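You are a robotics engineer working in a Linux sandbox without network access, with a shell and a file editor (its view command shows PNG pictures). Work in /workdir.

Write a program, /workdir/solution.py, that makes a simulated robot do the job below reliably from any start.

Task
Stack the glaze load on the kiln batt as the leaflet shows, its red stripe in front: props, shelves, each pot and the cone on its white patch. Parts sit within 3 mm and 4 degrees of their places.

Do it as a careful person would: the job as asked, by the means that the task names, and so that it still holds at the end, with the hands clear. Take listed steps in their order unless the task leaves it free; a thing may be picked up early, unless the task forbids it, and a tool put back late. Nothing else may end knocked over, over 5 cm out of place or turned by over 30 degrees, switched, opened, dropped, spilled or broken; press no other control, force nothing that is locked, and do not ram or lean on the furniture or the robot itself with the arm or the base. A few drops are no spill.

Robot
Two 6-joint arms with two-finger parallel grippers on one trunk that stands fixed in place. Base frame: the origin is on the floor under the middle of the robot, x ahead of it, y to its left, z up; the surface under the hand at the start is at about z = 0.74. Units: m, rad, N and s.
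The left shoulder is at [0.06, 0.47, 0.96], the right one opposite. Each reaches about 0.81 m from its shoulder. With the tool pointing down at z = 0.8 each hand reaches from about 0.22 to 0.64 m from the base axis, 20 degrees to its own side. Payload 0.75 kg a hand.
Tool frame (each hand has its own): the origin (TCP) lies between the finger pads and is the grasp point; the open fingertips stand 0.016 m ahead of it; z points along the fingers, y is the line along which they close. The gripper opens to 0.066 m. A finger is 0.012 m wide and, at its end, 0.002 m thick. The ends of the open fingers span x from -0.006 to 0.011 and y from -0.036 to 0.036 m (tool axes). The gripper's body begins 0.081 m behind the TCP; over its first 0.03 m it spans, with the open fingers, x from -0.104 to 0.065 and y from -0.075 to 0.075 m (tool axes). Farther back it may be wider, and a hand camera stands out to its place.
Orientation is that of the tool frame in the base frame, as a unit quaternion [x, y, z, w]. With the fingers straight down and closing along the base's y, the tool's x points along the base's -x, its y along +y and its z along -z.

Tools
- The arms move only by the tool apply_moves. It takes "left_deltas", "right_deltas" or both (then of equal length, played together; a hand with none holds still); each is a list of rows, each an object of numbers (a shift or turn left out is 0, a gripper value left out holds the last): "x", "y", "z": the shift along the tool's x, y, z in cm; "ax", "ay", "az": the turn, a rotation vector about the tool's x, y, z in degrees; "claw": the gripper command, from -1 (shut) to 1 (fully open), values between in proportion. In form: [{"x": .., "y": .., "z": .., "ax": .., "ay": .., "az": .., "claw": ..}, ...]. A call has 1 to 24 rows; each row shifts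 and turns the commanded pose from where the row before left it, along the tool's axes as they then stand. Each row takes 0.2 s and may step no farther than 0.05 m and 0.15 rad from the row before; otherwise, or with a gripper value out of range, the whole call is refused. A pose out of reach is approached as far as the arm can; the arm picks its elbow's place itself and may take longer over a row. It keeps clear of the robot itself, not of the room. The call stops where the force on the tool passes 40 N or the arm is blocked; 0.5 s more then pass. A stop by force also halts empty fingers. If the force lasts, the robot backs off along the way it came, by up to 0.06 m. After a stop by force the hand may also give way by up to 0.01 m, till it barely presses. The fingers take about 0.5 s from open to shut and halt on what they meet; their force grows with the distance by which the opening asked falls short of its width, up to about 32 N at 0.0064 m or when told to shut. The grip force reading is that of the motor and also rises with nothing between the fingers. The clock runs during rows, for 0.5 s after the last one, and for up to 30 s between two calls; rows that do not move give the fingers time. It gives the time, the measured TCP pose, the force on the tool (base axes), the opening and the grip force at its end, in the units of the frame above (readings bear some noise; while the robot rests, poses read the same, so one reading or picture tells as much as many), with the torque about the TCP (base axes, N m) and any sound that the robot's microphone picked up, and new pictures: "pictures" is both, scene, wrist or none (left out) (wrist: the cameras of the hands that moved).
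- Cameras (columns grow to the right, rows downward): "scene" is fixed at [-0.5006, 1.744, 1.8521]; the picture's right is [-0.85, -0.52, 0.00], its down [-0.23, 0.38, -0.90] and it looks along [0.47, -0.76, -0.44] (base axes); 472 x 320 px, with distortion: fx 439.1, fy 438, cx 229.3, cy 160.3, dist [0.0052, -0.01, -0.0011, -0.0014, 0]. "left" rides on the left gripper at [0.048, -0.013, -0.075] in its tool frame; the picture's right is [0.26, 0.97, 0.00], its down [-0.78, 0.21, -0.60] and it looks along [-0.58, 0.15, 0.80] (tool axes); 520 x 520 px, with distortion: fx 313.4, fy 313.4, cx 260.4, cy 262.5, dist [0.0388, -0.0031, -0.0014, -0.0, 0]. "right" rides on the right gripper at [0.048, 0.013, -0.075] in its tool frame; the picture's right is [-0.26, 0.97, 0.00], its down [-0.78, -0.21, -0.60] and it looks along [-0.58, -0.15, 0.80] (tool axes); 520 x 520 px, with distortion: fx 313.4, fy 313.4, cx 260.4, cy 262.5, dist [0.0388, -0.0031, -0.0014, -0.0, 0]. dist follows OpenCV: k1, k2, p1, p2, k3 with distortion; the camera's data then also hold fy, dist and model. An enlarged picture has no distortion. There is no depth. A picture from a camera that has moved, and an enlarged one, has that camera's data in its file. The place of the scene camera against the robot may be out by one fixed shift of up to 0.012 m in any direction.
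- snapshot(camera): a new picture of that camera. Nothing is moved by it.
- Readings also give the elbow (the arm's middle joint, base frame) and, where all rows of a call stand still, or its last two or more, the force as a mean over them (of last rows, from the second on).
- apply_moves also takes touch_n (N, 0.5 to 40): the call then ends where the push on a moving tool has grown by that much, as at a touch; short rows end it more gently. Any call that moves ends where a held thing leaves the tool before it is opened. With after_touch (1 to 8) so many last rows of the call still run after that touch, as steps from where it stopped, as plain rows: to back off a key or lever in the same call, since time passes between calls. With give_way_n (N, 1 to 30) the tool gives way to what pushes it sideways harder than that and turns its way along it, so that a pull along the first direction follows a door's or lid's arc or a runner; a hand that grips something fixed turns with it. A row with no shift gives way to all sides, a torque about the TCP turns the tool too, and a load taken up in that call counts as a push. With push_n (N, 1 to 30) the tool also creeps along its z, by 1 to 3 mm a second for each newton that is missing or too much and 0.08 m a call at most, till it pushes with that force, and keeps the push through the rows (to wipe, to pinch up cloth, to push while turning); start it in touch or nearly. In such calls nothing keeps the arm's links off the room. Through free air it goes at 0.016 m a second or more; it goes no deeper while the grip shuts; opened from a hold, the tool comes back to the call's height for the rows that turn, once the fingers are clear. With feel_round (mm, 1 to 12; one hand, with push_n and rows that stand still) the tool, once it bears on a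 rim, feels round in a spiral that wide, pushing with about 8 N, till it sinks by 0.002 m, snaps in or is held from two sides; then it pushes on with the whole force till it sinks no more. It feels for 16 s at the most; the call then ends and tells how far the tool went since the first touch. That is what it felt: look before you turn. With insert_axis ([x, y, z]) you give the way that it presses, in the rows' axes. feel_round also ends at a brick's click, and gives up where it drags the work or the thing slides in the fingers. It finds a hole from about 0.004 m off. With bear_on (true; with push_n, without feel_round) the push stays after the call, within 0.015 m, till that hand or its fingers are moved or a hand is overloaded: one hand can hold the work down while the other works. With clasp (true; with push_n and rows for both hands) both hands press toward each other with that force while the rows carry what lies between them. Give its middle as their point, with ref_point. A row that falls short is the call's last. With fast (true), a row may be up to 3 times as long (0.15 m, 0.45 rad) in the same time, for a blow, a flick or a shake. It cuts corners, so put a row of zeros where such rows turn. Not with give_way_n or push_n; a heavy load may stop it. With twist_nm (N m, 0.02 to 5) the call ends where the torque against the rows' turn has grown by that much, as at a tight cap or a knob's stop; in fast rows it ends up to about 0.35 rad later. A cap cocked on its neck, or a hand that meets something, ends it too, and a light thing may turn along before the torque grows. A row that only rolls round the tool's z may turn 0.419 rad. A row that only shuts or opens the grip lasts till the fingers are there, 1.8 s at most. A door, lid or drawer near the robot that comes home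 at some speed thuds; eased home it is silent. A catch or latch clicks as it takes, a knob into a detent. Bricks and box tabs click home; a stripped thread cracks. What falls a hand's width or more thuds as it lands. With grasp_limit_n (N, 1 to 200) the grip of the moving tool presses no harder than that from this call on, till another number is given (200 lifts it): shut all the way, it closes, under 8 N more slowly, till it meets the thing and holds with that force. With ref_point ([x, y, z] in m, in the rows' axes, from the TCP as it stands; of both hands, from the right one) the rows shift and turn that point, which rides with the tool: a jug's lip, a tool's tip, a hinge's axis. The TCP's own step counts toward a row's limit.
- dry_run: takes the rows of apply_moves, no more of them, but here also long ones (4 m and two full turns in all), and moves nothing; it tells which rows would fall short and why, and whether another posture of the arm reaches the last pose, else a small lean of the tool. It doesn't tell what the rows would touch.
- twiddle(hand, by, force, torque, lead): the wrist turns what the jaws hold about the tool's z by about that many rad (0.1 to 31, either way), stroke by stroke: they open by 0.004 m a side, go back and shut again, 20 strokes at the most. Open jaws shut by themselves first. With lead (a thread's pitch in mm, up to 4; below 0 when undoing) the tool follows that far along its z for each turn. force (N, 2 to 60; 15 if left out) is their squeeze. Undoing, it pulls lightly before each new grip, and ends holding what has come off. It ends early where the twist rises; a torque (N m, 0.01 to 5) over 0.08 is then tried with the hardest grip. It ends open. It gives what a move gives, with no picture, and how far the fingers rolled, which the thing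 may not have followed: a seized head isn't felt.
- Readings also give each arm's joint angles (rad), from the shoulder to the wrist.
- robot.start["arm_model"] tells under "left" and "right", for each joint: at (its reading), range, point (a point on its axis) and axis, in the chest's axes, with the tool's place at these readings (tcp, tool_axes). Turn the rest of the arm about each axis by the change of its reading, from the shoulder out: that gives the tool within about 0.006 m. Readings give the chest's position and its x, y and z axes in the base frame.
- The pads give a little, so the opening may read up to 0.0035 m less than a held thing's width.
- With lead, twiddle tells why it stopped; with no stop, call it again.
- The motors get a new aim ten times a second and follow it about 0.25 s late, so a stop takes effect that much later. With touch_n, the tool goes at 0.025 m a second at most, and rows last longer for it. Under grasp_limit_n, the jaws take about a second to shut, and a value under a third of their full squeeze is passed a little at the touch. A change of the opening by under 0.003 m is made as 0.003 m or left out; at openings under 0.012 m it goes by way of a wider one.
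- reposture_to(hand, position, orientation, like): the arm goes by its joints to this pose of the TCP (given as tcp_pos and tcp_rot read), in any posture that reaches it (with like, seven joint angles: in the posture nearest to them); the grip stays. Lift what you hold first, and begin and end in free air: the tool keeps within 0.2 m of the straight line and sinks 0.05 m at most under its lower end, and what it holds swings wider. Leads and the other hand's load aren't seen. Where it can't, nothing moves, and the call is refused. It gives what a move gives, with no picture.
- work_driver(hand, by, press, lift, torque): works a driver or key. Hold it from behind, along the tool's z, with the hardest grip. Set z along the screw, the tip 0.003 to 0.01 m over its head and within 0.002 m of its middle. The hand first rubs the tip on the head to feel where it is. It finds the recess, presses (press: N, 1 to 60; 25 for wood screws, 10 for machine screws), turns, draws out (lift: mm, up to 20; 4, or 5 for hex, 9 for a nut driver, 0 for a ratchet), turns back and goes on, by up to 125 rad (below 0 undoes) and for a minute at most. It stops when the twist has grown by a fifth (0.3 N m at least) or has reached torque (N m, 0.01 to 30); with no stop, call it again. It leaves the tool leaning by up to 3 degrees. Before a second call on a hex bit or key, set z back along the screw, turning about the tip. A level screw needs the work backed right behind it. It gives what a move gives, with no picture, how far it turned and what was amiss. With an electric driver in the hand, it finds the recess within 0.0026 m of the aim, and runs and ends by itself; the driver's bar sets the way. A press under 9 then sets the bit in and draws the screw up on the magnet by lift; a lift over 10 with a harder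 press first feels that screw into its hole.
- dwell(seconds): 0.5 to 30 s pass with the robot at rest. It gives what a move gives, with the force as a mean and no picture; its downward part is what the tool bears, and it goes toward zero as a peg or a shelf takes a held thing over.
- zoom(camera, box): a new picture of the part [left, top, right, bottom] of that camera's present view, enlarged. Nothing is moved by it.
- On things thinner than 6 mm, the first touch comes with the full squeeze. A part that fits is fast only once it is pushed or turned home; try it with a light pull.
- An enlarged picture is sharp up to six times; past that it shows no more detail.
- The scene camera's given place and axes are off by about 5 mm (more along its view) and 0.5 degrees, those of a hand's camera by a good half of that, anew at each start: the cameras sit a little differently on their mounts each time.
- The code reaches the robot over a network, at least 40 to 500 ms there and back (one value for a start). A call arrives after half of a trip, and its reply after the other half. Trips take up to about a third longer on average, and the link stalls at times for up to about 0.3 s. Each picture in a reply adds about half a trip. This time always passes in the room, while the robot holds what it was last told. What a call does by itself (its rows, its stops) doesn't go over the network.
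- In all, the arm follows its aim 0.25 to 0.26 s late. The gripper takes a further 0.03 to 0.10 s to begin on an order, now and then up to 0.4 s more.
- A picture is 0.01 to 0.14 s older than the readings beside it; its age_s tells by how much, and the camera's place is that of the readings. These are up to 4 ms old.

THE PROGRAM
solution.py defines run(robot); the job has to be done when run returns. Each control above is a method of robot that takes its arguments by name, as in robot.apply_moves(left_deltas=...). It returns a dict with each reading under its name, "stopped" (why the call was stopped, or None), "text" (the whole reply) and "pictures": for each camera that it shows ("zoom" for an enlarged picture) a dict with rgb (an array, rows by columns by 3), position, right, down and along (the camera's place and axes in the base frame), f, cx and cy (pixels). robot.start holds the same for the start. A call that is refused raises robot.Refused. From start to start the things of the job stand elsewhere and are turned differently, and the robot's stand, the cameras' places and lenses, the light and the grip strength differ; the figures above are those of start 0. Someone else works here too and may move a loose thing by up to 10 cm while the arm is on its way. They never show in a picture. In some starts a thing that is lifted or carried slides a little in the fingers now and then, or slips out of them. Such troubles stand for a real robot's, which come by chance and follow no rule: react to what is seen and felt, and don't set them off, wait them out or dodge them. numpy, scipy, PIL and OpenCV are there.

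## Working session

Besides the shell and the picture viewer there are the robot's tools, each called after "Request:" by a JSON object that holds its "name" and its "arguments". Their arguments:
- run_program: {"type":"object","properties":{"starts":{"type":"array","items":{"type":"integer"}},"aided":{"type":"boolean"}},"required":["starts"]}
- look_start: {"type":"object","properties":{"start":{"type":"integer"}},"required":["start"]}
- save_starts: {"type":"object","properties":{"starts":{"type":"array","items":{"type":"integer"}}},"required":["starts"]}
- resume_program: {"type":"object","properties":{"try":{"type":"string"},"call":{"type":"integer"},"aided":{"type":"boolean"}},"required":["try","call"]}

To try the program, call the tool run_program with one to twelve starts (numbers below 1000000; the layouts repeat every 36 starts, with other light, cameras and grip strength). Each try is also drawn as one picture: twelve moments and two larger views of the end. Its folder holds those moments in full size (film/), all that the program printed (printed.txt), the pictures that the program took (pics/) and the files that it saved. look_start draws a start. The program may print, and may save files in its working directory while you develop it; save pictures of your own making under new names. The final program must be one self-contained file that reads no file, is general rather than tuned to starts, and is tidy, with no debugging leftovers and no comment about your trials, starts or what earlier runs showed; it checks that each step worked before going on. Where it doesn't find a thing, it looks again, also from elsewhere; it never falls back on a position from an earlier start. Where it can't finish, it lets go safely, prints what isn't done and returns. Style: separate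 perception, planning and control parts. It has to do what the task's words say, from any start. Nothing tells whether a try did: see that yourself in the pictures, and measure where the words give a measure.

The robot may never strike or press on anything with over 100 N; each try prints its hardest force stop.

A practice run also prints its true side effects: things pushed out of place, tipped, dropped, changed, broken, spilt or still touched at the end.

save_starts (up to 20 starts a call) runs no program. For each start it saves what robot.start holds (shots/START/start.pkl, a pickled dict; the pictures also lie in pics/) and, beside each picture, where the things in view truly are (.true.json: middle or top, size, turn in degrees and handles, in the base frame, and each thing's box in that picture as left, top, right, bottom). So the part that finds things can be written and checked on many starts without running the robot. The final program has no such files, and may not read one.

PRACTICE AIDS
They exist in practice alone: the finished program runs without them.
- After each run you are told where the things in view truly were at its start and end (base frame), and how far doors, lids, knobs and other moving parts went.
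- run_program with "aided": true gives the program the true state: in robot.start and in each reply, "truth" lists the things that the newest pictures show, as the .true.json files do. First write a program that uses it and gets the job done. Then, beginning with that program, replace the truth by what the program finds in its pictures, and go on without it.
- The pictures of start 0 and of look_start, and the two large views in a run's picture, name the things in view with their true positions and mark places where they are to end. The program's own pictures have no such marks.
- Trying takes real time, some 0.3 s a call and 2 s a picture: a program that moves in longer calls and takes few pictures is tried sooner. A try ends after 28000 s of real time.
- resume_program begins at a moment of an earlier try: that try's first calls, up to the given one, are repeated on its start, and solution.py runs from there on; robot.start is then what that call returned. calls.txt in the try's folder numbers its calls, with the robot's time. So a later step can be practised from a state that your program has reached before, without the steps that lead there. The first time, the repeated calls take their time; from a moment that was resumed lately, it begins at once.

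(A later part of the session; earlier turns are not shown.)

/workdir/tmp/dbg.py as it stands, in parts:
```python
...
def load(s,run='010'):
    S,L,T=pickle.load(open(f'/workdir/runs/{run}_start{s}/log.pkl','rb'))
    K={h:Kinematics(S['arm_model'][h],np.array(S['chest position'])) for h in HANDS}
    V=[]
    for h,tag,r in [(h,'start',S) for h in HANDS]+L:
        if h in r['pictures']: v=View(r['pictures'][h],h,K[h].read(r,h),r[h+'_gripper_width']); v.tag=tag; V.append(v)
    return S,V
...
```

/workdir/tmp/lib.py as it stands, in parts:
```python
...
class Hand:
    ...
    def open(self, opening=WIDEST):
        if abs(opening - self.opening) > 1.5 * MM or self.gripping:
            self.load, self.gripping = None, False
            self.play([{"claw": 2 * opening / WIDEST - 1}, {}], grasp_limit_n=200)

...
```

Request:
{"name": "run_program", "arguments": {"starts": [0,2,7], "aided": true}}

```text
start 0: the program ran to its end; ended at 3243 s after 1532 calls; force stops 0; side effects: none; picture: runs/014_start0/film.png
truly, at the start (base frame, m): kiln batt with a red stripe middle [0.505, 0.05, 0.763], turned -90.0 degrees; kiln prop middle [0.474, 0.403, 0.784], turned -72.0 degrees; kiln prop middle [0.455, 0.32, 0.784], turned -90.0 degrees; kiln prop middle [0.473, 0.258, 0.784], turned 67.0 degrees; kiln prop middle [0.455, 0.2, 0.784], turned -90.0 degrees; half shelf middle [0.641, 0.293, 0.757], turned -113.0 degrees; half shelf middle [0.535, 0.29, 0.757], turned -90.0 degrees; pink tea cup middle [0.379, -0.116, 0.762], turned -4.0 degrees; green tea cup middle [0.462, -0.149, 0.774], turned -7.0 degrees; blue bud vase middle [0.403, -0.345, 0.775], turned -77.0 degrees; purple ink pot middle [0.547, -0.11, 0.769], turned -90.0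 degrees; ink pot lid middle [0.692, -0.177, 0.765], turned -148.0 degrees; witness cone middle [0.46, -0.275, 0.781], turned -90.0 degrees; ware board middle [0.575, 0.05, 0.746], turned -90.0 degrees
truly, at the end (base frame, m): kiln batt with a red stripe middle [0.305, -0.003, 0.751], turned -89.0 degrees; kiln prop middle [0.271, -0.077, 0.786], turned -171.0 degrees; kiln prop middle [0.269, 0.07, 0.786], turned -133.0 degrees; kiln prop middle [0.34, -0.077, 0.786], turned 42.0 degrees; kiln prop middle [0.338, 0.071, 0.786], turned -112.0 degrees; half shelf middle [0.339, -0.003, 0.815], turned 91.0 degrees; half shelf middle [0.271, -0.004, 0.815], turned -89.0 degrees; pink tea cup middle [0.338, -0.003, 0.776], turned -36.0 degrees; green tea cup middle [0.27, -0.003, 0.776], turned -29.0 degrees; blue bud vase middle [0.337, 0.027, 0.855], turned 1.0 degrees; yellow bud vase middle [0.34, -0.032, 0.855], turned -160.0 degrees; purple ink pot middle [0.271, 0.03, 0.837], turned 41.0 degrees; ink pot lid middle [0.271, 0.03, 0.86], turned -156.0 degrees; witness cone middle [0.27, -0.033, 0.849], turned -88.0 degrees
The load is stacked.

start 2: the program ran to its end; ended at 1531 s after 801 calls; force stops 0; side effects: none; picture: runs/014_start2/film.png
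truly, at the start (base frame, m): kiln batt with a red stripe middle [0.555, -0.05, 0.763], turned -90.0 degrees; kiln prop middle [0.486, 0.355, 0.772], turned 44.0 degrees; kiln prop middle [0.505, 0.22, 0.784], turned -90.0 degrees; kiln prop middle [0.505, 0.16, 0.784], turned -90.0 degrees; kiln prop middle [0.505, 0.1, 0.784], turned -90.0 degrees; half shelf middle [0.709, 0.192, 0.757], turned -111.0 degrees; half shelf middle [0.585, 0.19, 0.757], turned -90.0 degrees; pink tea cup middle [0.439, -0.225, 0.762], turned 27.0 degrees; green tea cup middle [0.436, -0.127, 0.762], turned -93.0 degrees; blue bud vase middle [0.471, -0.356, 0.787], turned 81.0 degrees; yellow bud vase middle [0.541, -0.377, 0.787], turned -162.0 degrees; purple ink pot middle [0.597, -0.21, 0.769], turned -90.0 degrees; ink pot lid middle [0.569, -0.283, 0.765], turned -122.0 degrees; witness cone middle [0.511, -0.451, 0.769], turned -103.0 degrees; ware board middle [0.625, -0.05, 0.746], turned -90.0 degrees
truly, at the end (base frame, m): kiln batt with a red stripe middle [0.313, -0.001, 0.751], turned -90.0 degrees; kiln prop middle [0.279, -0.076, 0.786], turned -70.0 degrees; kiln prop middle [0.279, 0.072, 0.786], turned -114.0 degrees; kiln prop middle [0.347, -0.076, 0.786], turned -100.0 degrees; kiln prop middle [0.347, 0.072, 0.786], turned -112.0 degrees; half shelf middle [0.28, -0.002, 0.815], turned 90.0 degrees; half shelf middle [0.347, -0.002, 0.815], turned -90.0 degrees; pink tea cup middle [0.347, -0.001, 0.776], turned 32.0 degrees; blue bud vase middle [0.348, 0.03, 0.855], turned 128.0 degrees; yellow bud vase middle [0.347, -0.032, 0.855], turned -115.0 degrees; purple ink pot middle [0.28, 0.027, 0.837], turned 121.0 degrees; ink pot lid middle [0.28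, 0.027, 0.86], turned -113.0 degrees; witness cone middle [0.28, -0.034, 0.849], turned -89.0 degrees
The load is stacked.

start 7: the program ran to its end; ended at 1249 s after 678 calls; force stops 0; side effects: none; picture: runs/014_start7/film.png
truly, at the start (base frame, m): kiln batt with a red stripe middle [0.505, 0.15, 0.763], turned -90.0 degrees; kiln prop middle [0.455, 0.48, 0.784], turned -90.0 degrees; kiln prop middle [0.473, 0.407, 0.784], turned -133.0 degrees; kiln prop middle [0.455, 0.36, 0.784], turned -90.0 degrees; kiln prop middle [0.47, 0.307, 0.784], turned 134.0 degrees; half shelf middle [0.625, 0.39, 0.757], turned -90.0 degrees; half shelf middle [0.535, 0.39, 0.757], turned -90.0 degrees; pink tea cup middle [0.426, -0.072, 0.774], turned 0.0 degrees; green tea cup middle [0.356, 0.007, 0.762], turned -107.0 degrees; blue bud vase middle [0.541, -0.217, 0.787], turned 99.0 degrees; yellow bud vase middle [0.375, -0.188, 0.775], turned 132.0 degrees; purple ink pot middle [0.528, -0.009, 0.769], turned -116.0 degrees; ink pot lid middle [0.545, -0.095, 0.765], turned -90.0 degrees; witness cone middle [0.46, -0.175, 0.781], turned -90.0 degrees; ware board middle [0.575, 0.15, 0.746], turned -90.0 degrees
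truly, at the end (base frame, m): kiln batt with a red stripe middle [0.315, 0.004, 0.751], turned -91.0 degrees; kiln prop middle [0.279, -0.069, 0.786], turned -118.0 degrees; kiln prop middle [0.282, 0.079, 0.786], turned 172.0 degrees; kiln prop middle [0.348, -0.07, 0.786], turned 166.0 degrees; kiln prop middle [0.35, 0.078, 0.786], turned 120.0 degrees; half shelf middle [0.281, 0.005, 0.815], turned -91.0 degrees; half shelf middle [0.349, 0.005, 0.815], turned -91.0 degrees; pink tea cup middle [0.349, 0.004, 0.776], turned -1.0 degrees; green tea cup middle [0.28, 0.005, 0.776], turned -100.0 degrees; blue bud vase middle [0.351, 0.035, 0.855], turned 133.0 degrees; yellow bud vase middle [0.348, -0.026, 0.855], turned 169.0 degrees; purple ink pot middle [0.281, 0.038, 0.837], turned -109.0 degrees; ink pot lid middle [0.281, 0.039, 0.86], turned -29.0 degrees; witness cone middle [0.281, -0.025, 0.849], turned -91.0 degrees
The load is stacked.
```

View /workdir/runs/014_start7/film.png

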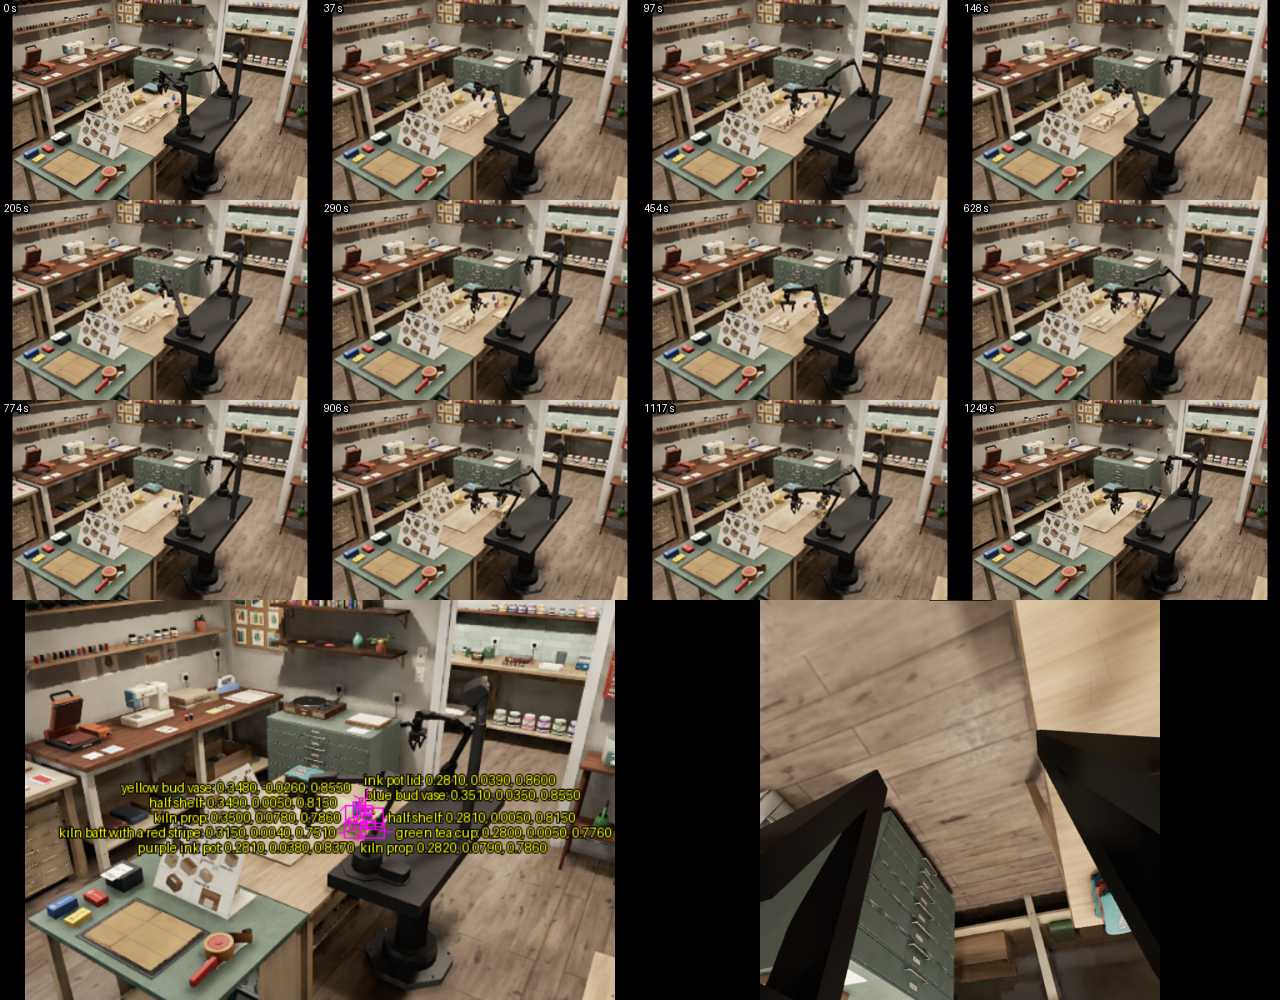

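```bash
cd /workdir && cp solution.py tmp/sol_014.py && wc -l runs/014_*/dev.txt && for s in 0 2 7; do echo == $s; grep -c touch runs/014_start$s/dev.txt; grep -E "SETBACK|STOPPED|REFUSED|OFF|SITS|INSPECT|DRAW|cpu" runs/014_start$s/dev.txt | cut -c1-130 | head -70; done
```

```text
  542 runs/014_start0/dev.txt
  286 runs/014_start2/dev.txt
  243 runs/014_start7/dev.txt
 1071 total
== 0
85
[157 375s] SITS prop [-0.3 -0.5 -0. ] tilt0.1 yaw-16.4 fit0.18 TRUE [ 0.3 -0.6  0. ] T0 Y-22
[188 433s] SITS prop [ 0.  -0.1  0.1] tilt0.1 yaw-30.7 fit0.04 TRUE [-0.3  0.4  0. ] T0 Y131
[214 484s] SITS prop [-0.5 -0.8 -0.1] tilt0.1 yaw-45.4 fit0.31 TRUE [ 0.3 -0.4  0. ] T0 Y-43
[249 547s] SITS prop [-0.2 -0.2 -0. ] tilt0.2 yaw-105.6 fit0.10 TRUE [-0.3 -0.4  0. ] T0 Y-82
[300 635s] OFF green cup [0.7 1.9 0.4] tilt0.1 yaw-29.9 fit0.68 TRUE [0.  1.6 0. ] T0 Y65
[300 635s] OFF green cup [0.7 1.9 0.4] tilt0.1 yaw-29.9 fit0.68 TRUE [0.  1.6 0. ] T0 Y65
[321 679s] OFF green cup [ 2.6 -3.5 -1.3] tilt0.9 yaw0.3 fit1.50 TRUE [ 2.  -2.4  0. ] T0 Y95
[321 679s] OFF green cup [ 2.6 -3.5 -1.3] tilt0.9 yaw0.3 fit1.50 TRUE [ 2.  -2.4  0. ] T0 Y95
[366 752s] SITS green cup [0.  0.3 0.3] tilt0.1 yaw-30.8 fit0.14 TRUE [0.  0.6 0. ] T0 Y60
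[413 830s] SITS pink cup [1.  1.  0.2] tilt0.2 yaw0.6 fit0.46 TRUE [1.  1.4 0. ] T0 Y48
[439 884s] OFF half shelf [ 1.7 -1.3  0. ] tilt0.2 yaw179.9 fit0.60 TRUE [ 1.  -0.6  0. ] T0 Y0
[439 884s] OFF half shelf [ 1.7 -1.3  0. ] tilt0.2 yaw179.9 fit0.60 TRUE [ 1.  -0.6  0. ] T0 Y0
[461 920s] SITS half shelf [ 1.1 -0.6  0. ] tilt0.2 yaw180.0 fit0.31 TRUE [ 1.  -0.6  0. ] T0 Y0
[463 929s] DRAW left [-78.8  32.4   0. ] lean14
[495 998s] SITS half shelf [ 0.3 -1.  -0. ] tilt0.1 yaw0.0 fit0.27 TRUE [ 1.  -0.4  0. ] T0 Y-180
[536 1074s] SITS blue vase [ 1.8 -1.3  0.6] tilt0.3 yaw70.7 fit0.50 TRUE [ 1.5 -0.6 -0. ] T0 Y88
[595 1167s] SETBACK the yellow vase won't go into its place
[596 1171s] STOPPED stopped in row 14 (right hand): the held thing left the tool; the commanded pose is now the measured one t: 11
[597 1172s] SETBACK the right arm stopped short: stopped in row 14 (right hand): the held thing left the tool; the commanded pose 
[621 1245s] SETBACK the yellow vase can't be taken where it is
[623 1256s] SETBACK the yellow vase can't be taken where it is
[625 1267s] SETBACK the yellow vase can't be taken where it is
[634 1295s] SETBACK there is no clear way for the right hand
[653 1334s] SETBACK the yellow vase can't be taken where it is
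[662 1363s] SETBACK there is no clear way for the right hand
[698 1456s] SETBACK the pink cup is nowhere to be seen
[782 1662s] OFF pink cup [1.2 1.4 0.1] tilt0.2 yaw1.9 fit0.61 TRUE [1.  1.4 0. ] T0 Y48
[811 1712s] OFF pink cup [2.8 1.1 0.2] tilt0.2 yaw0.1 fit1.00 TRUE [3.  0.4 0. ] T0 Y49
[811 1712s] OFF pink cup [2.8 1.1 0.2] tilt0.2 yaw0.1 fit1.00 TRUE [3.  0.4 0. ] T0 Y49
[845 1766s] SITS pink cup [-0.3  0.1  0.2] tilt0.3 yaw0.8 fit0.11 TRUE [-0.  -0.6  0. ] T0 Y53
[866 1815s] SITS half shelf [ 0.4  1.3 -0. ] tilt0.2 yaw-179.9 fit0.26 TRUE [1.  0.4 0. ] T0 Y-180
[896 1879s] SITS half shelf [0.4 0.7 0.3] tilt0.2 yaw-179.9 fit0.20 TRUE [0.  0.6 0. ] T0 Y0
[952 1971s] SITS blue vase [ 0.8 -0.6  0.2] tilt0.3 yaw-77.2 fit0.32 TRUE [ 1.5 -0.6 -0. ] T0 Y80
[957 1986s] SETBACK the yellow vase can't be taken where it is
[961 1999s] SETBACK the yellow vase can't be taken where it is
[965 2012s] SETBACK the yellow vase can't be taken where it is
[969 2025s] SETBACK the yellow vase can't be taken where it is
[1007 2117s] SETBACK the yellow vase sits in the fingers in an unknown way
[1073 2233s] SITS yellow vase [1.9 0.9 0.6] tilt0.4 yaw31.2 fit0.51 TRUE [ 1.5  0.4 -0. ] T0 Y6
[1082 2256s] STOPPED stopped in row 7 (right hand): the held thing left the tool; the commanded pose is now the measured one t: 22
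[1083 2257s] SETBACK the right arm stopped short: stopped in row 7 (right hand): the held thing left the tool; the commanded pose 
[1116 2329s] SITS ink pot [-0.   0.6  0.8] tilt0.4 yaw105.2 fit0.21 TRUE [ 0.5 -0.4 -0. ] T0 Y116
[1133 2386s] SETBACK the pink cup is nowhere to be seen
[1257 2675s] SITS pink cup [-0.1 -0.9  0.3] tilt0.3 yaw-11.4 fit0.33 TRUE [-0.  -0.6  0. ] T0 Y53
[1257 2675s] SITS pink cup [-0.1 -0.9  0.3] tilt0.3 yaw-11.4 fit0.33 TRUE [-0.  -0.6  0. ] T0 Y53
[1281 2726s] SITS half shelf [0.7 0.2 0.1] tilt0.2 yaw-0.0 fit0.09 TRUE [1.  0.4 0. ] T0 Y-180
[1308 2786s] SITS half shelf [ 0.3 -0.3  0.3] tilt0.3 yaw179.8 fit0.17 TRUE [0.  0.6 0. ] T0 Y0
[1373 2890s] SITS blue vase [-0.7 -1.7  0.3] tilt0.3 yaw-30.6 fit0.64 TRUE [-0.5 -1.6 -0. ] T0 Y90
[1383 2917s] STOPPED stopped in row 6 (right hand): the held thing left the tool; the commanded pose is now the measured one t: 29
[1384 2918s] SETBACK the right arm stopped short: stopped in row 6 (right hand): the held thing left the tool; the commanded pose 
[1412 2977s] SITS yellow vase [1.4 0.6 0.7] tilt0.4 yaw-16.4 fit0.46 TRUE [ 1.5  1.4 -0. ] T0 Y-71
[1448 3046s] SITS ink pot [-0.1 -1.   0.1] tilt0.3 yaw12.0 fit0.23 TRUE [-0.5 -0.4 -0. ] T0 Y130
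[1481 3112s] SITS cone [-0.3  1.5  0.1] tilt0.3 yaw1.8 fit0.55 TRUE [-1.5  1.6 -0. ] T0 Y1
[1524 3209s] SITS lid [1.1 2.1 0.2] tilt0.4 yaw30.0 fit0.30 TRUE [ 0.6  2.6 -1. ] T0 Y-67
[1531 3238s] INSPECT True
[1532 3243s] cpu 140.40508007
== 2
50
[169 380s] SITS prop [ 0.1 -0.1 -0. ] tilt0.1 yaw-14.4 fit0.06 TRUE [-0.  0.  0.] T0 Y-22
[195 430s] SITS prop [-0.2 -0.5  0. ] tilt0.1 yaw-15.8 fit0.19 TRUE [ 1. -1.  0.] T0 Y-11
[218 477s] SITS prop [-0.  -0.4 -0.1] tilt0.1 yaw-29.8 fit0.13 TRUE [ 0. -1.  0.] T0 Y-25
[251 534s] SITS prop [ 0.  -0.6  0. ] tilt0.1 yaw-104.1 fit0.18 TRUE [1. 0. 0.] T0 Y23
[283 595s] SITS green cup [-0.   0.5  0.1] tilt0.1 yaw-44.2 fit0.16 TRUE [0. 0. 0.] T0 Y-22
[305 640s] SITS pink cup [0.5 0.1 0.1] tilt0.1 yaw12.5 fit0.17 TRUE [1. 0. 0.] T0 Y122
[326 687s] SITS half shelf [ 0.1 -0.8 -0.1] tilt0.1 yaw0.1 fit0.19 TRUE [ 1. -1.  0.] T0 Y0
[328 697s] DRAW left [-177.9  -19.     0. ] lean32
[329 701s] SETBACK the half shelf isn't where it was
[331 709s] DRAW left [-97.3 -10.6   0. ] lean20
[375 790s] SITS half shelf [-0.1  0.8 -0.1] tilt0.1 yaw179.5 fit0.36 TRUE [0. 1. 0.] T0 Y-180
[401 844s] SITS blue vase [ 0.8 -0.3  0.4] tilt0.3 yaw74.7 fit0.29 TRUE [ 1. -1. -0.] T0 Y-142
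[463 941s] OFF yellow vase [1.1 1.3 0.3] tilt0.2 yaw57.3 fit0.60 TRUE [ 2.  1. -0.] T0 Y-22
[463 941s] OFF yellow vase [1.1 1.3 0.3] tilt0.2 yaw57.3 fit0.60 TRUE [ 2.  1. -0.] T0 Y-22
[482 975s] SITS yellow vase [0.1 0.5 0.3] tilt0.2 yaw61.2 fit0.27 TRUE [ 1.  0. -0.] T0 Y-25
[511 1034s] OFF ink pot [1.8 1.8 0.1] tilt0.1 yaw-148.2 fit0.71 TRUE [ 1.  1. -0.] T0 Y-145
[511 1034s] OFF ink pot [1.8 1.8 0.1] tilt0.1 yaw-148.2 fit0.71 TRUE [ 1.  1. -0.] T0 Y-145
[542 1087s] SITS ink pot [ 0.6 -0.3  0. ] tilt0.1 yaw-146.1 fit0.25 TRUE [ 0. -1. -0.] T0 Y-144
[597 1180s] SITS cone [ 0.8  0.5 -0.1] tilt0.1 yaw-0.1 fit0.25 TRUE [ 1.  0. -0.] T0 Y1
[628 1236s] OFF lid [ 3.2  1.8 -0.1] tilt0.2 yaw30.8 fit1.07 TRUE [ 3.  1. -1.] T0 Y-2
[628 1236s] OFF lid [ 3.2  1.8 -0.1] tilt0.2 yaw30.8 fit1.07 TRUE [ 3.  1. -1.] T0 Y-2
[659 1288s] OFF lid [-0.9 -3.2 -0.2] tilt0.1 yaw29.8 fit1.43 TRUE [-1. -4. -1.] T0 Y-2
[659 1288s] OFF lid [-0.9 -3.2 -0.2] tilt0.1 yaw29.8 fit1.43 TRUE [-1. -4. -1.] T0 Y-2
[716 1363s] SETBACK the lid won't go into its place
[729 1388s] OFF ink pot [ 3.2 -5.8  0.4] tilt0.2 yaw-6.7 fit2.28 TRUE [ 3. -7. -0.] T0 Y-141
[772 1453s] SITS ink pot [ 0.6 -1.2  0.1] tilt0.2 yaw-14.0 fit0.37 TRUE [ 0. -2. -0.] T0 Y-150
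[793 1496s] SITS lid [ 1.2 -2.6 -0. ] tilt0.2 yaw-61.1 fit0.31 TRUE [ 1. -3. -1.] T0 Y-23
[800 1526s] INSPECT True
[801 1530s] cpu 73.460290859
== 7
41
[45 124s] SETBACK the batt isn't where it was
[46 127s] SETBACK the batt isn't where it was
[47 131s] SETBACK the batt isn't where it was
[49 138s] SETBACK the batt isn't where it was
[191 396s] SITS prop [-0.6 -0.1  0. ] tilt0.0 yaw-14.1 fit0.20 TRUE [-0.3  0.6  0. ] T0 Y-149
[221 449s] SITS prop [ 0.3 -0.2 -0. ] tilt0.0 yaw-88.3 fit0.12 TRUE [ 0.3 -0.4  0. ] T0 Y-104
[243 494s] SITS prop [-0.  -0.5 -0.1] tilt0.1 yaw-58.6 fit0.18 TRUE [ 0.7 -0.6  0. ] T0 Y-96
[269 544s] SITS prop [-0.4 -0.4 -0. ] tilt0.1 yaw-30.7 fit0.18 TRUE [ 0.3 -0.6  0. ] T0 Y-28
[312 615s] SITS green cup [-0.8  0.4  0. ] tilt0.0 yaw13.1 fit0.29 TRUE [-1.   0.4  0. ] T0 Y-9
[371 698s] SITS pink cup [0.3 0.6 0. ] tilt0.0 yaw19.7 fit0.24 TRUE [1.  0.6 0. ] T0 Y90
[394 746s] SITS half shelf [ 0.2  0.6 -0.2] tilt0.1 yaw-0.1 fit0.30 TRUE [1.  0.6 0. ] T0 Y0
[418 795s] SITS half shelf [ 0.1  1.  -0.1] tilt0.1 yaw-179.7 fit0.45 TRUE [1.  1.4 0. ] T0 Y0
[455 861s] SITS blue vase [1.3 0.4 0.4] tilt0.3 yaw28.5 fit0.40 TRUE [ 1.5  0.6 -0. ] T0 Y-136
[500 932s] OFF yellow vase [1.7 1.5 0.5] tilt0.2 yaw45.7 fit0.59 TRUE [ 0.5  1.6 -0. ] T0 Y-102
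[500 932s] OFF yellow vase [1.7 1.5 0.5] tilt0.2 yaw45.7 fit0.59 TRUE [ 0.5  1.6 -0. ] T0 Y-102
[531 980s] SITS yellow vase [0.9 1.4 0.3] tilt0.3 yaw48.4 fit0.37 TRUE [-0.5  2.6 -0. ] T0 Y-100
[598 1085s] SITS ink pot [-1.1  0.2  0.1] tilt0.2 yaw16.2 fit0.45 TRUE [-0.6  1.4 -0. ] T0 Y-18
[648 1168s] SITS cone [ 0.4  0.8 -0.2] tilt0.0 yaw0.7 fit0.24 TRUE [ 0.5  1.4 -0. ] T0 Y0
[670 1215s] SITS lid [0.1 2.6 0.1] tilt0.1 yaw58.7 fit0.23 TRUE [-0.6  3.4 -1. ] T0 Y62
[677 1244s] INSPECT True
[678 1249s] cpu 58.989836619
```

```bash
cd /workdir && awk -F'[][ ]' '$2>=537 && $2<=700' runs/014_start0/dev.txt | cut -c1-150 | head -75; echo; awk -F'[][ ]' '$2>=598' runs/014_start2/dev.txt | cut -c1-130 | head -50
```

```text
[539 1085s] located 0.78 yellow vase [ 478 -362  775] tilt0 yaw-3 err[ 3.4  2.5 -0.1] T0 Y-29
[539 1085s] reach right lean0 yellow vase [ 478 -362  775] tilt0 yaw-3 err[ 3.4  2.5 -0.1] T0 Y-29
[544 1096s]   at grasp [-0.4 -0.1  0.2] share 0.95 open 58.7
[545 1097s]   shut 41.8 17.9
[546 1100s]   inhand [-3.2  1.1 17.7] [7.4 5.2 2.3] share 0.69 w 39.5
[555 1114s]   touch [1.4 2.6 1. ] [-1.6, -1.4, 10.4]
[557 1117s]   inhand [-0.6  0.1 -0.1] [ 0.   2.  -1.2] share 0.74 w 39.5
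[564 1125s]   touch [2.9 2.6 1.1] [-0.8, -1.1, 10.9]
[566 1128s]   inhand [-0.6  0.1  0.1] [0.2 2.2 1. ] share 0.77 w 39.5
[570 1133s]   touch [1.  1.9 1.3] [0.2, 0.5, 10.3]
[572 1136s]   inhand [-0.6  0.1 -0. ] [ 0.1  2.2 -0.7] share 0.79 w 39.3
[579 1144s]   touch [2.  3.4 1.4] [-0.6, -1.3, 10.0]
[581 1147s]   inhand [-0.5  0.1 -0. ] [0.2 1.9 0.7] share 0.82 w 39.3
[584 1151s]   touch [2.6 3.2 1.2] [0.0, -1.4, 8.4]
[586 1154s]   inhand [-0.7  0.1  0.1] [0.2 2.3 0.1] share 0.84 w 39.3
[589 1158s]   touch [1.5 3.3 1.6] [0.1, -1.1, 9.9]
[591 1161s]   inhand [-0.8  0.1  0.1] [0.2 3.  0.1] share 0.85 w 39.3
[594 1165s]   touch [1.5 2.7 1.6] [-0.5, -2.8, 9.2]
[595 1167s] SETBACK the yellow vase won't go into its place
[596 1171s] STOPPED stopped in row 14 (right hand): the held thing left the tool; the commanded pose is now the measured one t: 1171.1|left_tcp_pos: [
[597 1172s] SETBACK the right arm stopped short: stopped in row 14 (right hand): the held thing left the tool; the commanded pose is now the measured 
[599 1174s]   release moved [-0.7  0.1  0. ]
[601 1178s] AGAIN yellow vase 3
[618 1232s] located 0.52 yellow vase [ 233 -262  761] tilt93 yaw-57
[621 1245s] located 0.61 yellow vase [ 232 -262  761] tilt92 yaw33 err[ 2.3  1.1 -0.5] T90 Y-31
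[621 1245s] ASIDE yellow vase
[621 1245s] SETBACK the yellow vase can't be taken where it is
[623 1256s] located 0.57 yellow vase [ 232 -262  762] tilt92 yaw-103 err[ 2.2  1.2 -0.1] T90 Y-31
[623 1256s] ASIDE yellow vase
[623 1256s] SETBACK the yellow vase can't be taken where it is
[625 1267s] located 0.57 yellow vase [ 232 -262  762] tilt91 yaw-98 err[ 2.2  1.4 -0.4] T90 Y-31
[625 1267s] ASIDE yellow vase
[625 1267s] SETBACK the yellow vase can't be taken where it is
[627 1278s] located 0.59 yellow vase [ 232 -262  761] tilt91 yaw34 err[ 2.1  1.2 -0.7] T90 Y-31
[627 1278s] ASIDE yellow vase
[627 1278s] reach right lean-103 yellow vase [ 232 -262  761] tilt91 yaw34 err[ 2.1  1.2 -0.7] T90 Y-31
[632 1291s]   at grasp [0.  0.4 0.4] share 0.56 open 49.5
[633 1293s]   shut 41.8 18.4
[634 1295s]   inhand [0.2 0.4 0.1] [ 1.3 -1.7 -0. ] share 0.51 w 41.8
[634 1295s] SETBACK there is no clear way for the right hand
[645 1312s]   touch [ -0.1   0.8 -11.3] [-9.7, -11.5, 30.9]
[647 1314s]   release moved [0.5 0.3 0.1]
[649 1318s] AGAIN yellow vase 3
[651 1325s] located 0.60 yellow vase [ 237 -254  761] tilt92 yaw37 err[ 2.   1.6 -0.1] T90 Y-32
[653 1334s] located 0.59 yellow vase [ 237 -255  761] tilt92 yaw-104 err[2.1 1.3 0.1] T90 Y-32
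[653 1334s] ASIDE yellow vase
[653 1334s] SETBACK the yellow vase can't be taken where it is
[655 1345s] located 0.58 yellow vase [ 237 -254  761] tilt92 yaw-83 err[ 2.   1.5 -0.1] T90 Y-32
[655 1345s] ASIDE yellow vase
[655 1345s] reach right lean-103 yellow vase [ 237 -254  761] tilt92 yaw-83 err[ 2.   1.5 -0.1] T90 Y-32
[660 1359s]   at grasp [-0.9  0.7  0. ] share 0.59 open 52.7
[661 1360s]   shut 41.8 17.9
[662 1363s]   inhand [ 0.2  0.4 -0.1] [1.1 0.3 0.1] share 0.58 w 41.8
[662 1363s] SETBACK there is no clear way for the right hand
[673 1380s]   touch [ -0.7   0.4 -10.4] [-2.9, -4.9, 32.2]
[675 1382s]   release moved [-0.9  1.4  0.1]
[677 1386s] AGAIN pink cup 3
[698 1456s] SETBACK the pink cup is nowhere to be seen
[698 1456s] AGAIN yellow vase 3

[600 1190s] located 0.80 lid [ 565 -285  764] tilt0 yaw-4 err[-3.7 -1.6 -0.8] T0 Y-32
[600 1190s] reach right lean0 lid [ 565 -285  764] tilt0 yaw-4 err[-3.7 -1.6 -0.8] T0 Y-32
[608 1203s]   at grasp [-1.3 -0.6 -0.5] share 0.78 open 31.4
[609 1204s]   shut 14.4 19.4
[622 1225s]   touch [ 3.   0.9 -0.9] [1.8, 1.5, 13.6]
[624 1228s]   release moved [0.7 2.5 4.9]
[628 1236s] located 0.00 lid [277  30 860] tilt0 yaw31 err[-4.7 -1.5 -0.1] T0 Y-2
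[628 1236s] OFF lid [ 3.2  1.8 -0.1] tilt0.2 yaw30.8 fit1.07 TRUE [ 3.  1. -1.] T0 Y-2
[628 1236s] OFF lid [ 3.2  1.8 -0.1] tilt0.2 yaw30.8 fit1.07 TRUE [ 3.  1. -1.] T0 Y-2
[628 1236s] reach left lean0 lid [277  30 860] tilt0 yaw31 err[-4.7 -1.5 -0.1] T0 Y-2
[636 1254s]   at grasp [ 0.   0.2 -2.4] share 0.79 open 30.7
[637 1255s]   shut 14.4 18.1
[638 1257s]   inhand [ 0.1  0.1 -1. ] [ 0.   0.3 -0.1] share 0.47 w 14.4
[639 1259s]   inhand [-0.  0.  0.] [ 0.   0.2 -0.5] share 0.54 w 14.4
[645 1267s]   touch [-0.1 -3.8  4.2] [0.4, -1.1, 12.5]
[653 1277s]   touch [ 0.4 -0.8 -1.1] [0.3, -0.2, 15.2]
[655 1279s]   release moved [2.  0.3 0.2]
[659 1288s] located 0.00 lid [273  25 860] tilt0 yaw30 err[-4.8 -1.4 -0.1] T0 Y-2
[659 1288s] OFF lid [-0.9 -3.2 -0.2] tilt0.1 yaw29.8 fit1.43 TRUE [-1. -4. -1.] T0 Y-2
[659 1288s] OFF lid [-0.9 -3.2 -0.2] tilt0.1 yaw29.8 fit1.43 TRUE [-1. -4. -1.] T0 Y-2
[659 1288s] reach left lean0 lid [273  25 860] tilt0 yaw30 err[-4.8 -1.4 -0.1] T0 Y-2
[664 1297s]   at grasp [-0.2  0.3 -2.1] share 0.83 open 31.1
[665 1299s]   shut 14.4 17.7
[666 1301s]   inhand [0.1 0.2 0.2] [0.3 0.1 0.4] share 0.49 w 14.4
[667 1302s]   inhand [ 0.2 -0.1 -0.3] [-0.  -0.5  0.7] share 0.44 w 14.4
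[675 1312s]   touch [ 1.8 -0.7  5.4] [0.0, 1.9, 9.0]
[677 1314s]   inhand [ 0.8  0.8 -2.4] [ 3.5 -0.5  1.1] share 0.44 w 14.4
[684 1323s]   touch [ 2.7 -2.4  7. ] [1.5, -1.0, 9.2]
[686 1326s]   inhand [ 0.6  0.2 -1.6] [ 1.6 -1.4  1.3] share 0.46 w 14.4
[690 1330s]   touch [ 2.  -0.5  8.5] [-0.9, 3.1, 13.1]
[692 1333s]   inhand [-0.1  0.1  0.2] [0.2 0.1 0.9] share 0.51 w 14.4
[695 1337s]   touch [ 1.5 -1.4  8.1] [0.1, -1.0, 14.5]
[697 1340s]   inhand [ 0.2 -0.  -0.8] [1.  0.  2.3] share 0.54 w 14.4
[701 1344s]   touch [ 1.4 -0.4  9.2] [-1.1, 2.7, 6.3]
[706 1350s]   touch [ 1.2 -2.1  8.9] [0.1, 0.8, 9.9]
[715 1361s]   touch [ 2.8 -3.4  8.7] [0.8, -2.8, 14.3]
[716 1363s] SETBACK the lid won't go into its place
[723 1375s]   touch [ 2.  -1.9  6. ] [-7.6, 8.1, 14.9]
[725 1377s]   release moved [-0.2 -0.6 -0.7]
[727 1380s] AGAIN ink pot 10
[729 1388s] located 0.90 ink pot [277  22 837] tilt0 yaw-6 err[-4.7 -1.1 -0.4] T0 Y-141
[729 1388s] OFF ink pot [ 3.2 -5.8  0.4] tilt0.2 yaw-6.7 fit2.28 TRUE [ 3. -7. -0.] T0 Y-141
[729 1388s] reach left lean0 ink pot [277  22 837] tilt0 yaw-6 err[-4.7 -1.1 -0.4] T0 Y-141
[734 1397s]   at grasp [ 0.3  0.2 -0.6] share 0.88 open 62.2
[735 1398s]   shut 44.8 18.3
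[740 1407s]   touch [ 0.7 -1.1  0.4] [0.1, 0.1, 12.8]
[749 1417s]   touch [ 2.2 -2.2  0.4] [0.4, 0.3, 12.7]
[755 1424s]   touch [ 1.9 -0.4  0.1] [1.1, 0.6, 12.8]
[760 1431s]   touch [ 1.8 -0.1  0. ] [-1.7, 3.8, 10.9]
[766 1438s]   touch [ 0.4 -1.   0.4] [-1.2, 1.7, 9.3]
```

```bash
cd /workdir && awk -F'[][ ]' '$2>=23 && $2<=75' runs/014_start7/dev.txt | grep -v found | cut -c1-130 | head -34; echo; awk -F'[][ ]' '$2>=326 && $2<=375' runs/014_start2/dev.txt | cut -c1-130 | head -30; cat > tmp/looks.py <<'EOF'
import sys,pickle
C,L=pickle.load(open(f'/workdir/runs/{sys.argv[1]}/dev.pkl','rb'))
a,b=int(sys.argv[3]),int(sys.argv[4])
print([(l[0],l[1][0],l[5],l[6]) for l in L if sys.argv[2] in l[3] and a<=l[0]<=b])
EOF
python tmp/looks.py 014_start7 batt 30 60;  python tmp/looks.py 014_start0 pink 560 690
```

```text
[25 81s] located 0.83 green cup [356  10 762] tilt0 yaw-11 err[0.1 2.5 0.2] T0 Y-17
[25 81s] ASIDE green cup
[25 81s] reach right lean0 green cup [356  10 762] tilt0 yaw-11 err[0.1 2.5 0.2] T0 Y-17
[29 89s]   at grasp [-0.2  0.6  1.1] share 0.81 open 65.9
[30 90s]   shut 49.7 19.4
[38 105s]   touch [ 0.8  0.3 -0.8] [-5.2, -2.7, 11.7]
[40 107s]   release moved [0.5 0.3 0.4]
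[41 109s] AGAIN green cup 3
[43 115s] located 0.78 green cup [ 431 -300  762] tilt0 yaw0 err[1.  2.8 0. ] T0 Y-54
[43 115s] PULL to [441.5 138.4 752. ] -19
[43 115s] reach left lean0 batt [504 153 763] tilt0 yaw0 err[-0.5  3.2 -0.4] T0 Y0
[45 124s] SETBACK the batt isn't where it was
[45 124s] PULL to [441.5 138.4 752. ] -19
[45 124s] reach left lean0 batt [504 153 763] tilt0 yaw0 err[-89.5 -20.8  -0.4] T0 Y0
[46 127s] SETBACK the batt isn't where it was
[46 127s] PULL to [441.5 138.4 752. ] -19
[46 127s] reach left lean0 batt [504 153 763] tilt0 yaw0 err[-89.5 -20.8  -0.4] T0 Y0
[47 131s] SETBACK the batt isn't where it was
[47 131s] PULL to [441.7 138.3 752. ] -19
[47 131s] reach left lean0 batt [505 153 763] tilt0 yaw0 err[-89.3 -20.9  -0.4] T0 Y0
[49 138s] SETBACK the batt isn't where it was
[49 138s] AGAIN batt 3
[51 146s] sighted batt [593 178 762] tilt0 yaw-0 err[-0.7  3.5 -0.6] T0 Y0
[51 146s] PULL to [530.2 162.7 752. ] -19
[51 146s] reach left lean-14 batt [593 178 762] tilt0 yaw-0 err[-0.7  3.5 -0.6] T0 Y0
[56 156s]   at grasp [ 0.8 -0.8  0.4] share 0.82 open 28.1
[57 157s]   shut 11.6 24.8
[64 166s]   release moved [-0.1  0.1  0.2]
[66 169s] AGAIN batt 3
[69 178s] sighted batt [528 166 762] tilt0 yaw-17 err[-0.8  2.9 -0.8] T0 Y-17
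[69 178s] PULL to [458.1 124.7 752. ] -25
[69 178s] reach left lean0 batt [528 166 762] tilt0 yaw-17 err[-0.8  2.9 -0.8] T0 Y-17
[74 186s]   at grasp [-0.1  0.9 -0.7] share 0.76 open 27.8
[75 187s]   shut 11.6 25.2

[326 687s] located 0.00 half shelf [342  -4 814] tilt0 yaw0 err[-5.1 -1.7 -0.6] T0 Y0
[326 687s] SITS half shelf [ 0.1 -0.8 -0.1] tilt0.1 yaw0.1 fit0.19 TRUE [ 1. -1.  0.] T0 Y0
[328 697s] located 0.00 half shelf [705 191 758] tilt0 yaw-20 err[-4.1 -1.   1.5] T0 Y-21
[328 697s] ASIDE half shelf
[328 697s] DRAW left [-177.9  -19.     0. ] lean32
[329 701s] SETBACK the half shelf isn't where it was
[331 709s] located 0.00 half shelf [685 240 758] tilt0 yaw160 err[-4.1 -1.1  1.4] T0 Y-20
[331 709s] ASIDE half shelf
[331 709s] DRAW left [-97.3 -10.6   0. ] lean20
[335 717s]   release moved [ 2.3 -1.2  4.8]
[336 719s] AGAIN half shelf 3
[338 726s] located 0.00 half shelf [601 230 758] tilt1 yaw-22 err[-4.  -0.7  0.7] T0 Y-22
[340 735s] located 0.00 half shelf [601 230 758] tilt1 yaw-22 err[-3.9 -0.9  0.8] T0 Y-22
[340 735s] reach left lean0 half shelf [601 230 758] tilt1 yaw-22 err[-3.9 -0.9  0.8] T0 Y-22
[346 744s]   at grasp [ 0.2 -0.3 -0.4] share 0.90 open 65.9
[347 745s]   shut 55.5 33.0
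[356 763s]   touch [ 1.1 -2.8  7.5] [-0.7, -0.2, 8.3]
[367 776s]   touch [ 0.8 -1.4  0.2] [-0.8, 0.8, 12.0]
[369 778s]   release moved [ 1.7 -2.5  3.8]
[375 790s] located 0.00 half shelf [274  -2 814] tilt0 yaw180 err[-4.2 -1.5 -0.7] T0 Y-180
[375 790s] SITS half shelf [-0.1  0.8 -0.1] tilt0.1 yaw179.5 fit0.36 TRUE [0. 1. 0.] T0 Y-180
[(31, 'r', np.float64(0.83), 103), (43, 'r', np.float64(0.81), 72), (45, 'l', np.float64(0.03), 72), (46, 'l', np.float64(0.02), 82), (47, 'l', np.float64(0.04), 47), (49, 'l', np.float64(0.03), 77), (50, 'l', np.float64(0.06), 130), (51, 'l', np.float64(0.86), 117), (52, 'l', np.float64(0.84), 96), (53, 'l', np.float64(0.82), 96)]
[(566, 'r', np.float64(0.13), 40), (572, 'r', np.float64(0.16), 43), (581, 'r', np.float64(0.23), 44), (586, 'r', np.float64(0.27), 46), (591, 'r', np.float64(0.33), 47), (603, 'r', 0.0, 0), (605, 'r', 0.0, 0), (621, 'r', np.float64(0.12), 47), (623, 'r', np.float64(0.12), 47), (625, 'r', np.float64(0.16), 55), (627, 'r', np.float64(0.14), 55), (651, 'r', np.float64(0.1), 48), (653, 'r', np.float64(0.15), 46), (655, 'r', np.float64(0.11), 59)]
```

```bash
cd /workdir && cat > tmp/calls.py <<'EOF'
import sys,pickle,numpy as np
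C,L=pickle.load(open(f'/workdir/runs/{sys.argv[1]}/dev.pkl','rb')); h=sys.argv[2]
for a,b in zip(sys.argv[3::2],sys.argv[4::2]):
    for i in range(int(a),int(b)+1):
        c=C[i]
        if isinstance(c,dict): print(i,round(c['t']),(np.array(c[h+'_tcp_pos'])*1e3).round(1),c[h+'_wrist_force'],c[h+'_gripper_width'],'P' if c.get('pictures') else '')
    print()
EOF
python tmp/calls.py 014_start0 right 547 564 635 646; python tmp/calls.py 014_start2 right 611 624; ls runs/014_start2/pics | grep -E "^(61[0-9]|638|667)_" | grep png
```

```text
547 1104 [335.1 -43.6 893.6] [-3.5, -4.6, -0.7] 0.0395 P
548 1106 [339.5 -40.8 879.5] [-3.2, -3.8, -1.2] 0.0395 P
549 1107 [341.2 -40.3 878.7] [-1.1, 0.1, -0.2] 0.0395 
550 1108 [338.5 -41.5 877.3] [-2.3, -2.4, 0.2] 0.0395 
551 1109 [341.4 -40.9 877.5] [0.6, 1.3, -0.3] 0.0395 
552 1110 [341.4 -40.5 877.7] [-0.5, 0.1, -0.8] 0.0395 
553 1111 [340.6 -40.2 876.5] [-1.6, -1.7, 0.0] 0.0395 
554 1112 [341.2 -39.6 873.8] [-2.6, -2.7, 6.8] 0.0395 
555 1114 [341.9 -38.5 873.7] [-1.6, -1.4, 10.4] 0.0395 
556 1116 [342.4 -39.  884.4] [0.8, 0.3, -2.6] 0.0395 
557 1117 [340.  -41.3 877.2] [-0.5, -0.3, 0.4] 0.0395 P
558 1118 [340.9 -39.1 877.3] [-0.1, 1.2, -0.9] 0.0395 
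559 1119 [341.5 -38.7 877.1] [2.9, 4.5, 0.0] 0.0395 
560 1120 [342.5 -40.2 876.9] [0.5, -0.3, -1.4] 0.0395 
561 1121 [341.  -40.4 876.8] [-0.9, -0.5, -0.3] 0.0395 
562 1122 [342.2 -39.6 877. ] [1.8, 1.8, -0.4] 0.0395 
563 1124 [342.1 -40.4 873.7] [4.3, 5.4, -0.4] 0.0395 
564 1125 [342.9 -38.9 873.3] [-0.8, -1.1, 10.9] 0.0393 

635 1298 [ 238.1 -270.4  799. ] [1.0, 0.1, 1.8] 0.0418 
636 1300 [ 240.7 -267.5  789.4] [-1.7, -1.9, 0.5] 0.0418 
637 1301 [ 238.6 -269.2  784.4] [0.3, 0.4, 1.6] 0.0418 
638 1303 [ 239.8 -268.3  780.5] [-2.2, -1.8, 1.0] 0.0418 
639 1304 [ 238.8 -269.4  775. ] [1.3, 1.1, 1.9] 0.0418 
640 1305 [ 240.1 -267.9  771.7] [-0.8, -1.9, 0.6] 0.0418 
641 1306 [ 240.7 -267.4  769.4] [1.3, -0.6, 12.0] 0.0418 
642 1307 [ 241.1 -266.7  768.5] [-3.3, -4.9, 22.8] 0.0418 
643 1309 [ 241.  -266.4  765.4] [-2.4, -4.0, 23.5] 0.0418 
644 1311 [ 239.8 -267.9  758.5] [1.1, 0.5, 12.0] 0.039 
645 1312 [ 240.1 -267.6  758.3] [-9.7, -11.5, 30.9] 0.0387 
646 1313 [ 239.9 -267.6  758.4] [-0.4, -0.1, 0.9] 0.0387 

611 1212 [273.9  36.6 934.4] [4.4, 9.5, 0.8] 0.0144 
612 1213 [274.   36.7 904.7] [-0.7, 1.2, 1.2] 0.0144 P
613 1215 [276.7  35.6 892. ] [2.9, 6.2, 0.0] 0.0144 P
614 1216 [276.2  34.4 887.9] [0.2, -0.6, 0.9] 0.0144 
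615 1217 [277.2  36.7 887.9] [0.0, -0.2, -0.8] 0.0144 
616 1218 [277.   36.3 887.9] [1.8, 4.9, 0.2] 0.0144 
617 1219 [277.3  34.7 888. ] [1.0, 0.7, -0.6] 0.0144 
618 1220 [276.9  35.3 888.1] [2.4, 4.6, 1.1] 0.0144 
619 1222 [277.3  34.2 881.3] [0.2, 0.6, 1.3] 0.0144 
620 1223 [277.7  34.2 877.9] [3.5, 8.2, -0.3] 0.0144 
621 1224 [278.2  34.6 876.6] [1.4, 0.0, 8.0] 0.0144 
622 1225 [279.1  35.5 876.6] [1.8, 1.5, 13.6] 0.0144 
623 1226 [279.6  37.5 881.7] [-2.4, -4.4, -0.3] 0.0144 
624 1228 [279.8  38.  881.6] [-0.6, -1.5, 0.8] 0.0303 

610_right.png
611_right.png
616_right.png
667_right.png
```

```bash
cd /workdir && cat tmp/m2.py; ls runs/014_start0/pics | wc -l; ls runs/014_start0/pics | tail -4; du -sh runs; df -h /workdir | tail -1
```

```text
import pickle,numpy as np,cv2,glob,sys
from PIL import Image
def sheet(ims,cols,size,path='/workdir/tmp/a.png'):
    ims=[cv2.resize(np.ascontiguousarray(i),(size,size),interpolation=cv2.INTER_AREA) for i in ims]; ims+=[ims[0]*0]*(-len(ims)%cols)
    Image.fromarray(np.vstack([np.hstack(ims[i:i+cols]) for i in range(0,len(ims),cols)])).save(path)
1110
982_left.json
982_left.png
991_left.json
991_left.png
1.1G	runs
/dev/vda        252G  2.6G   79G   4% /
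```

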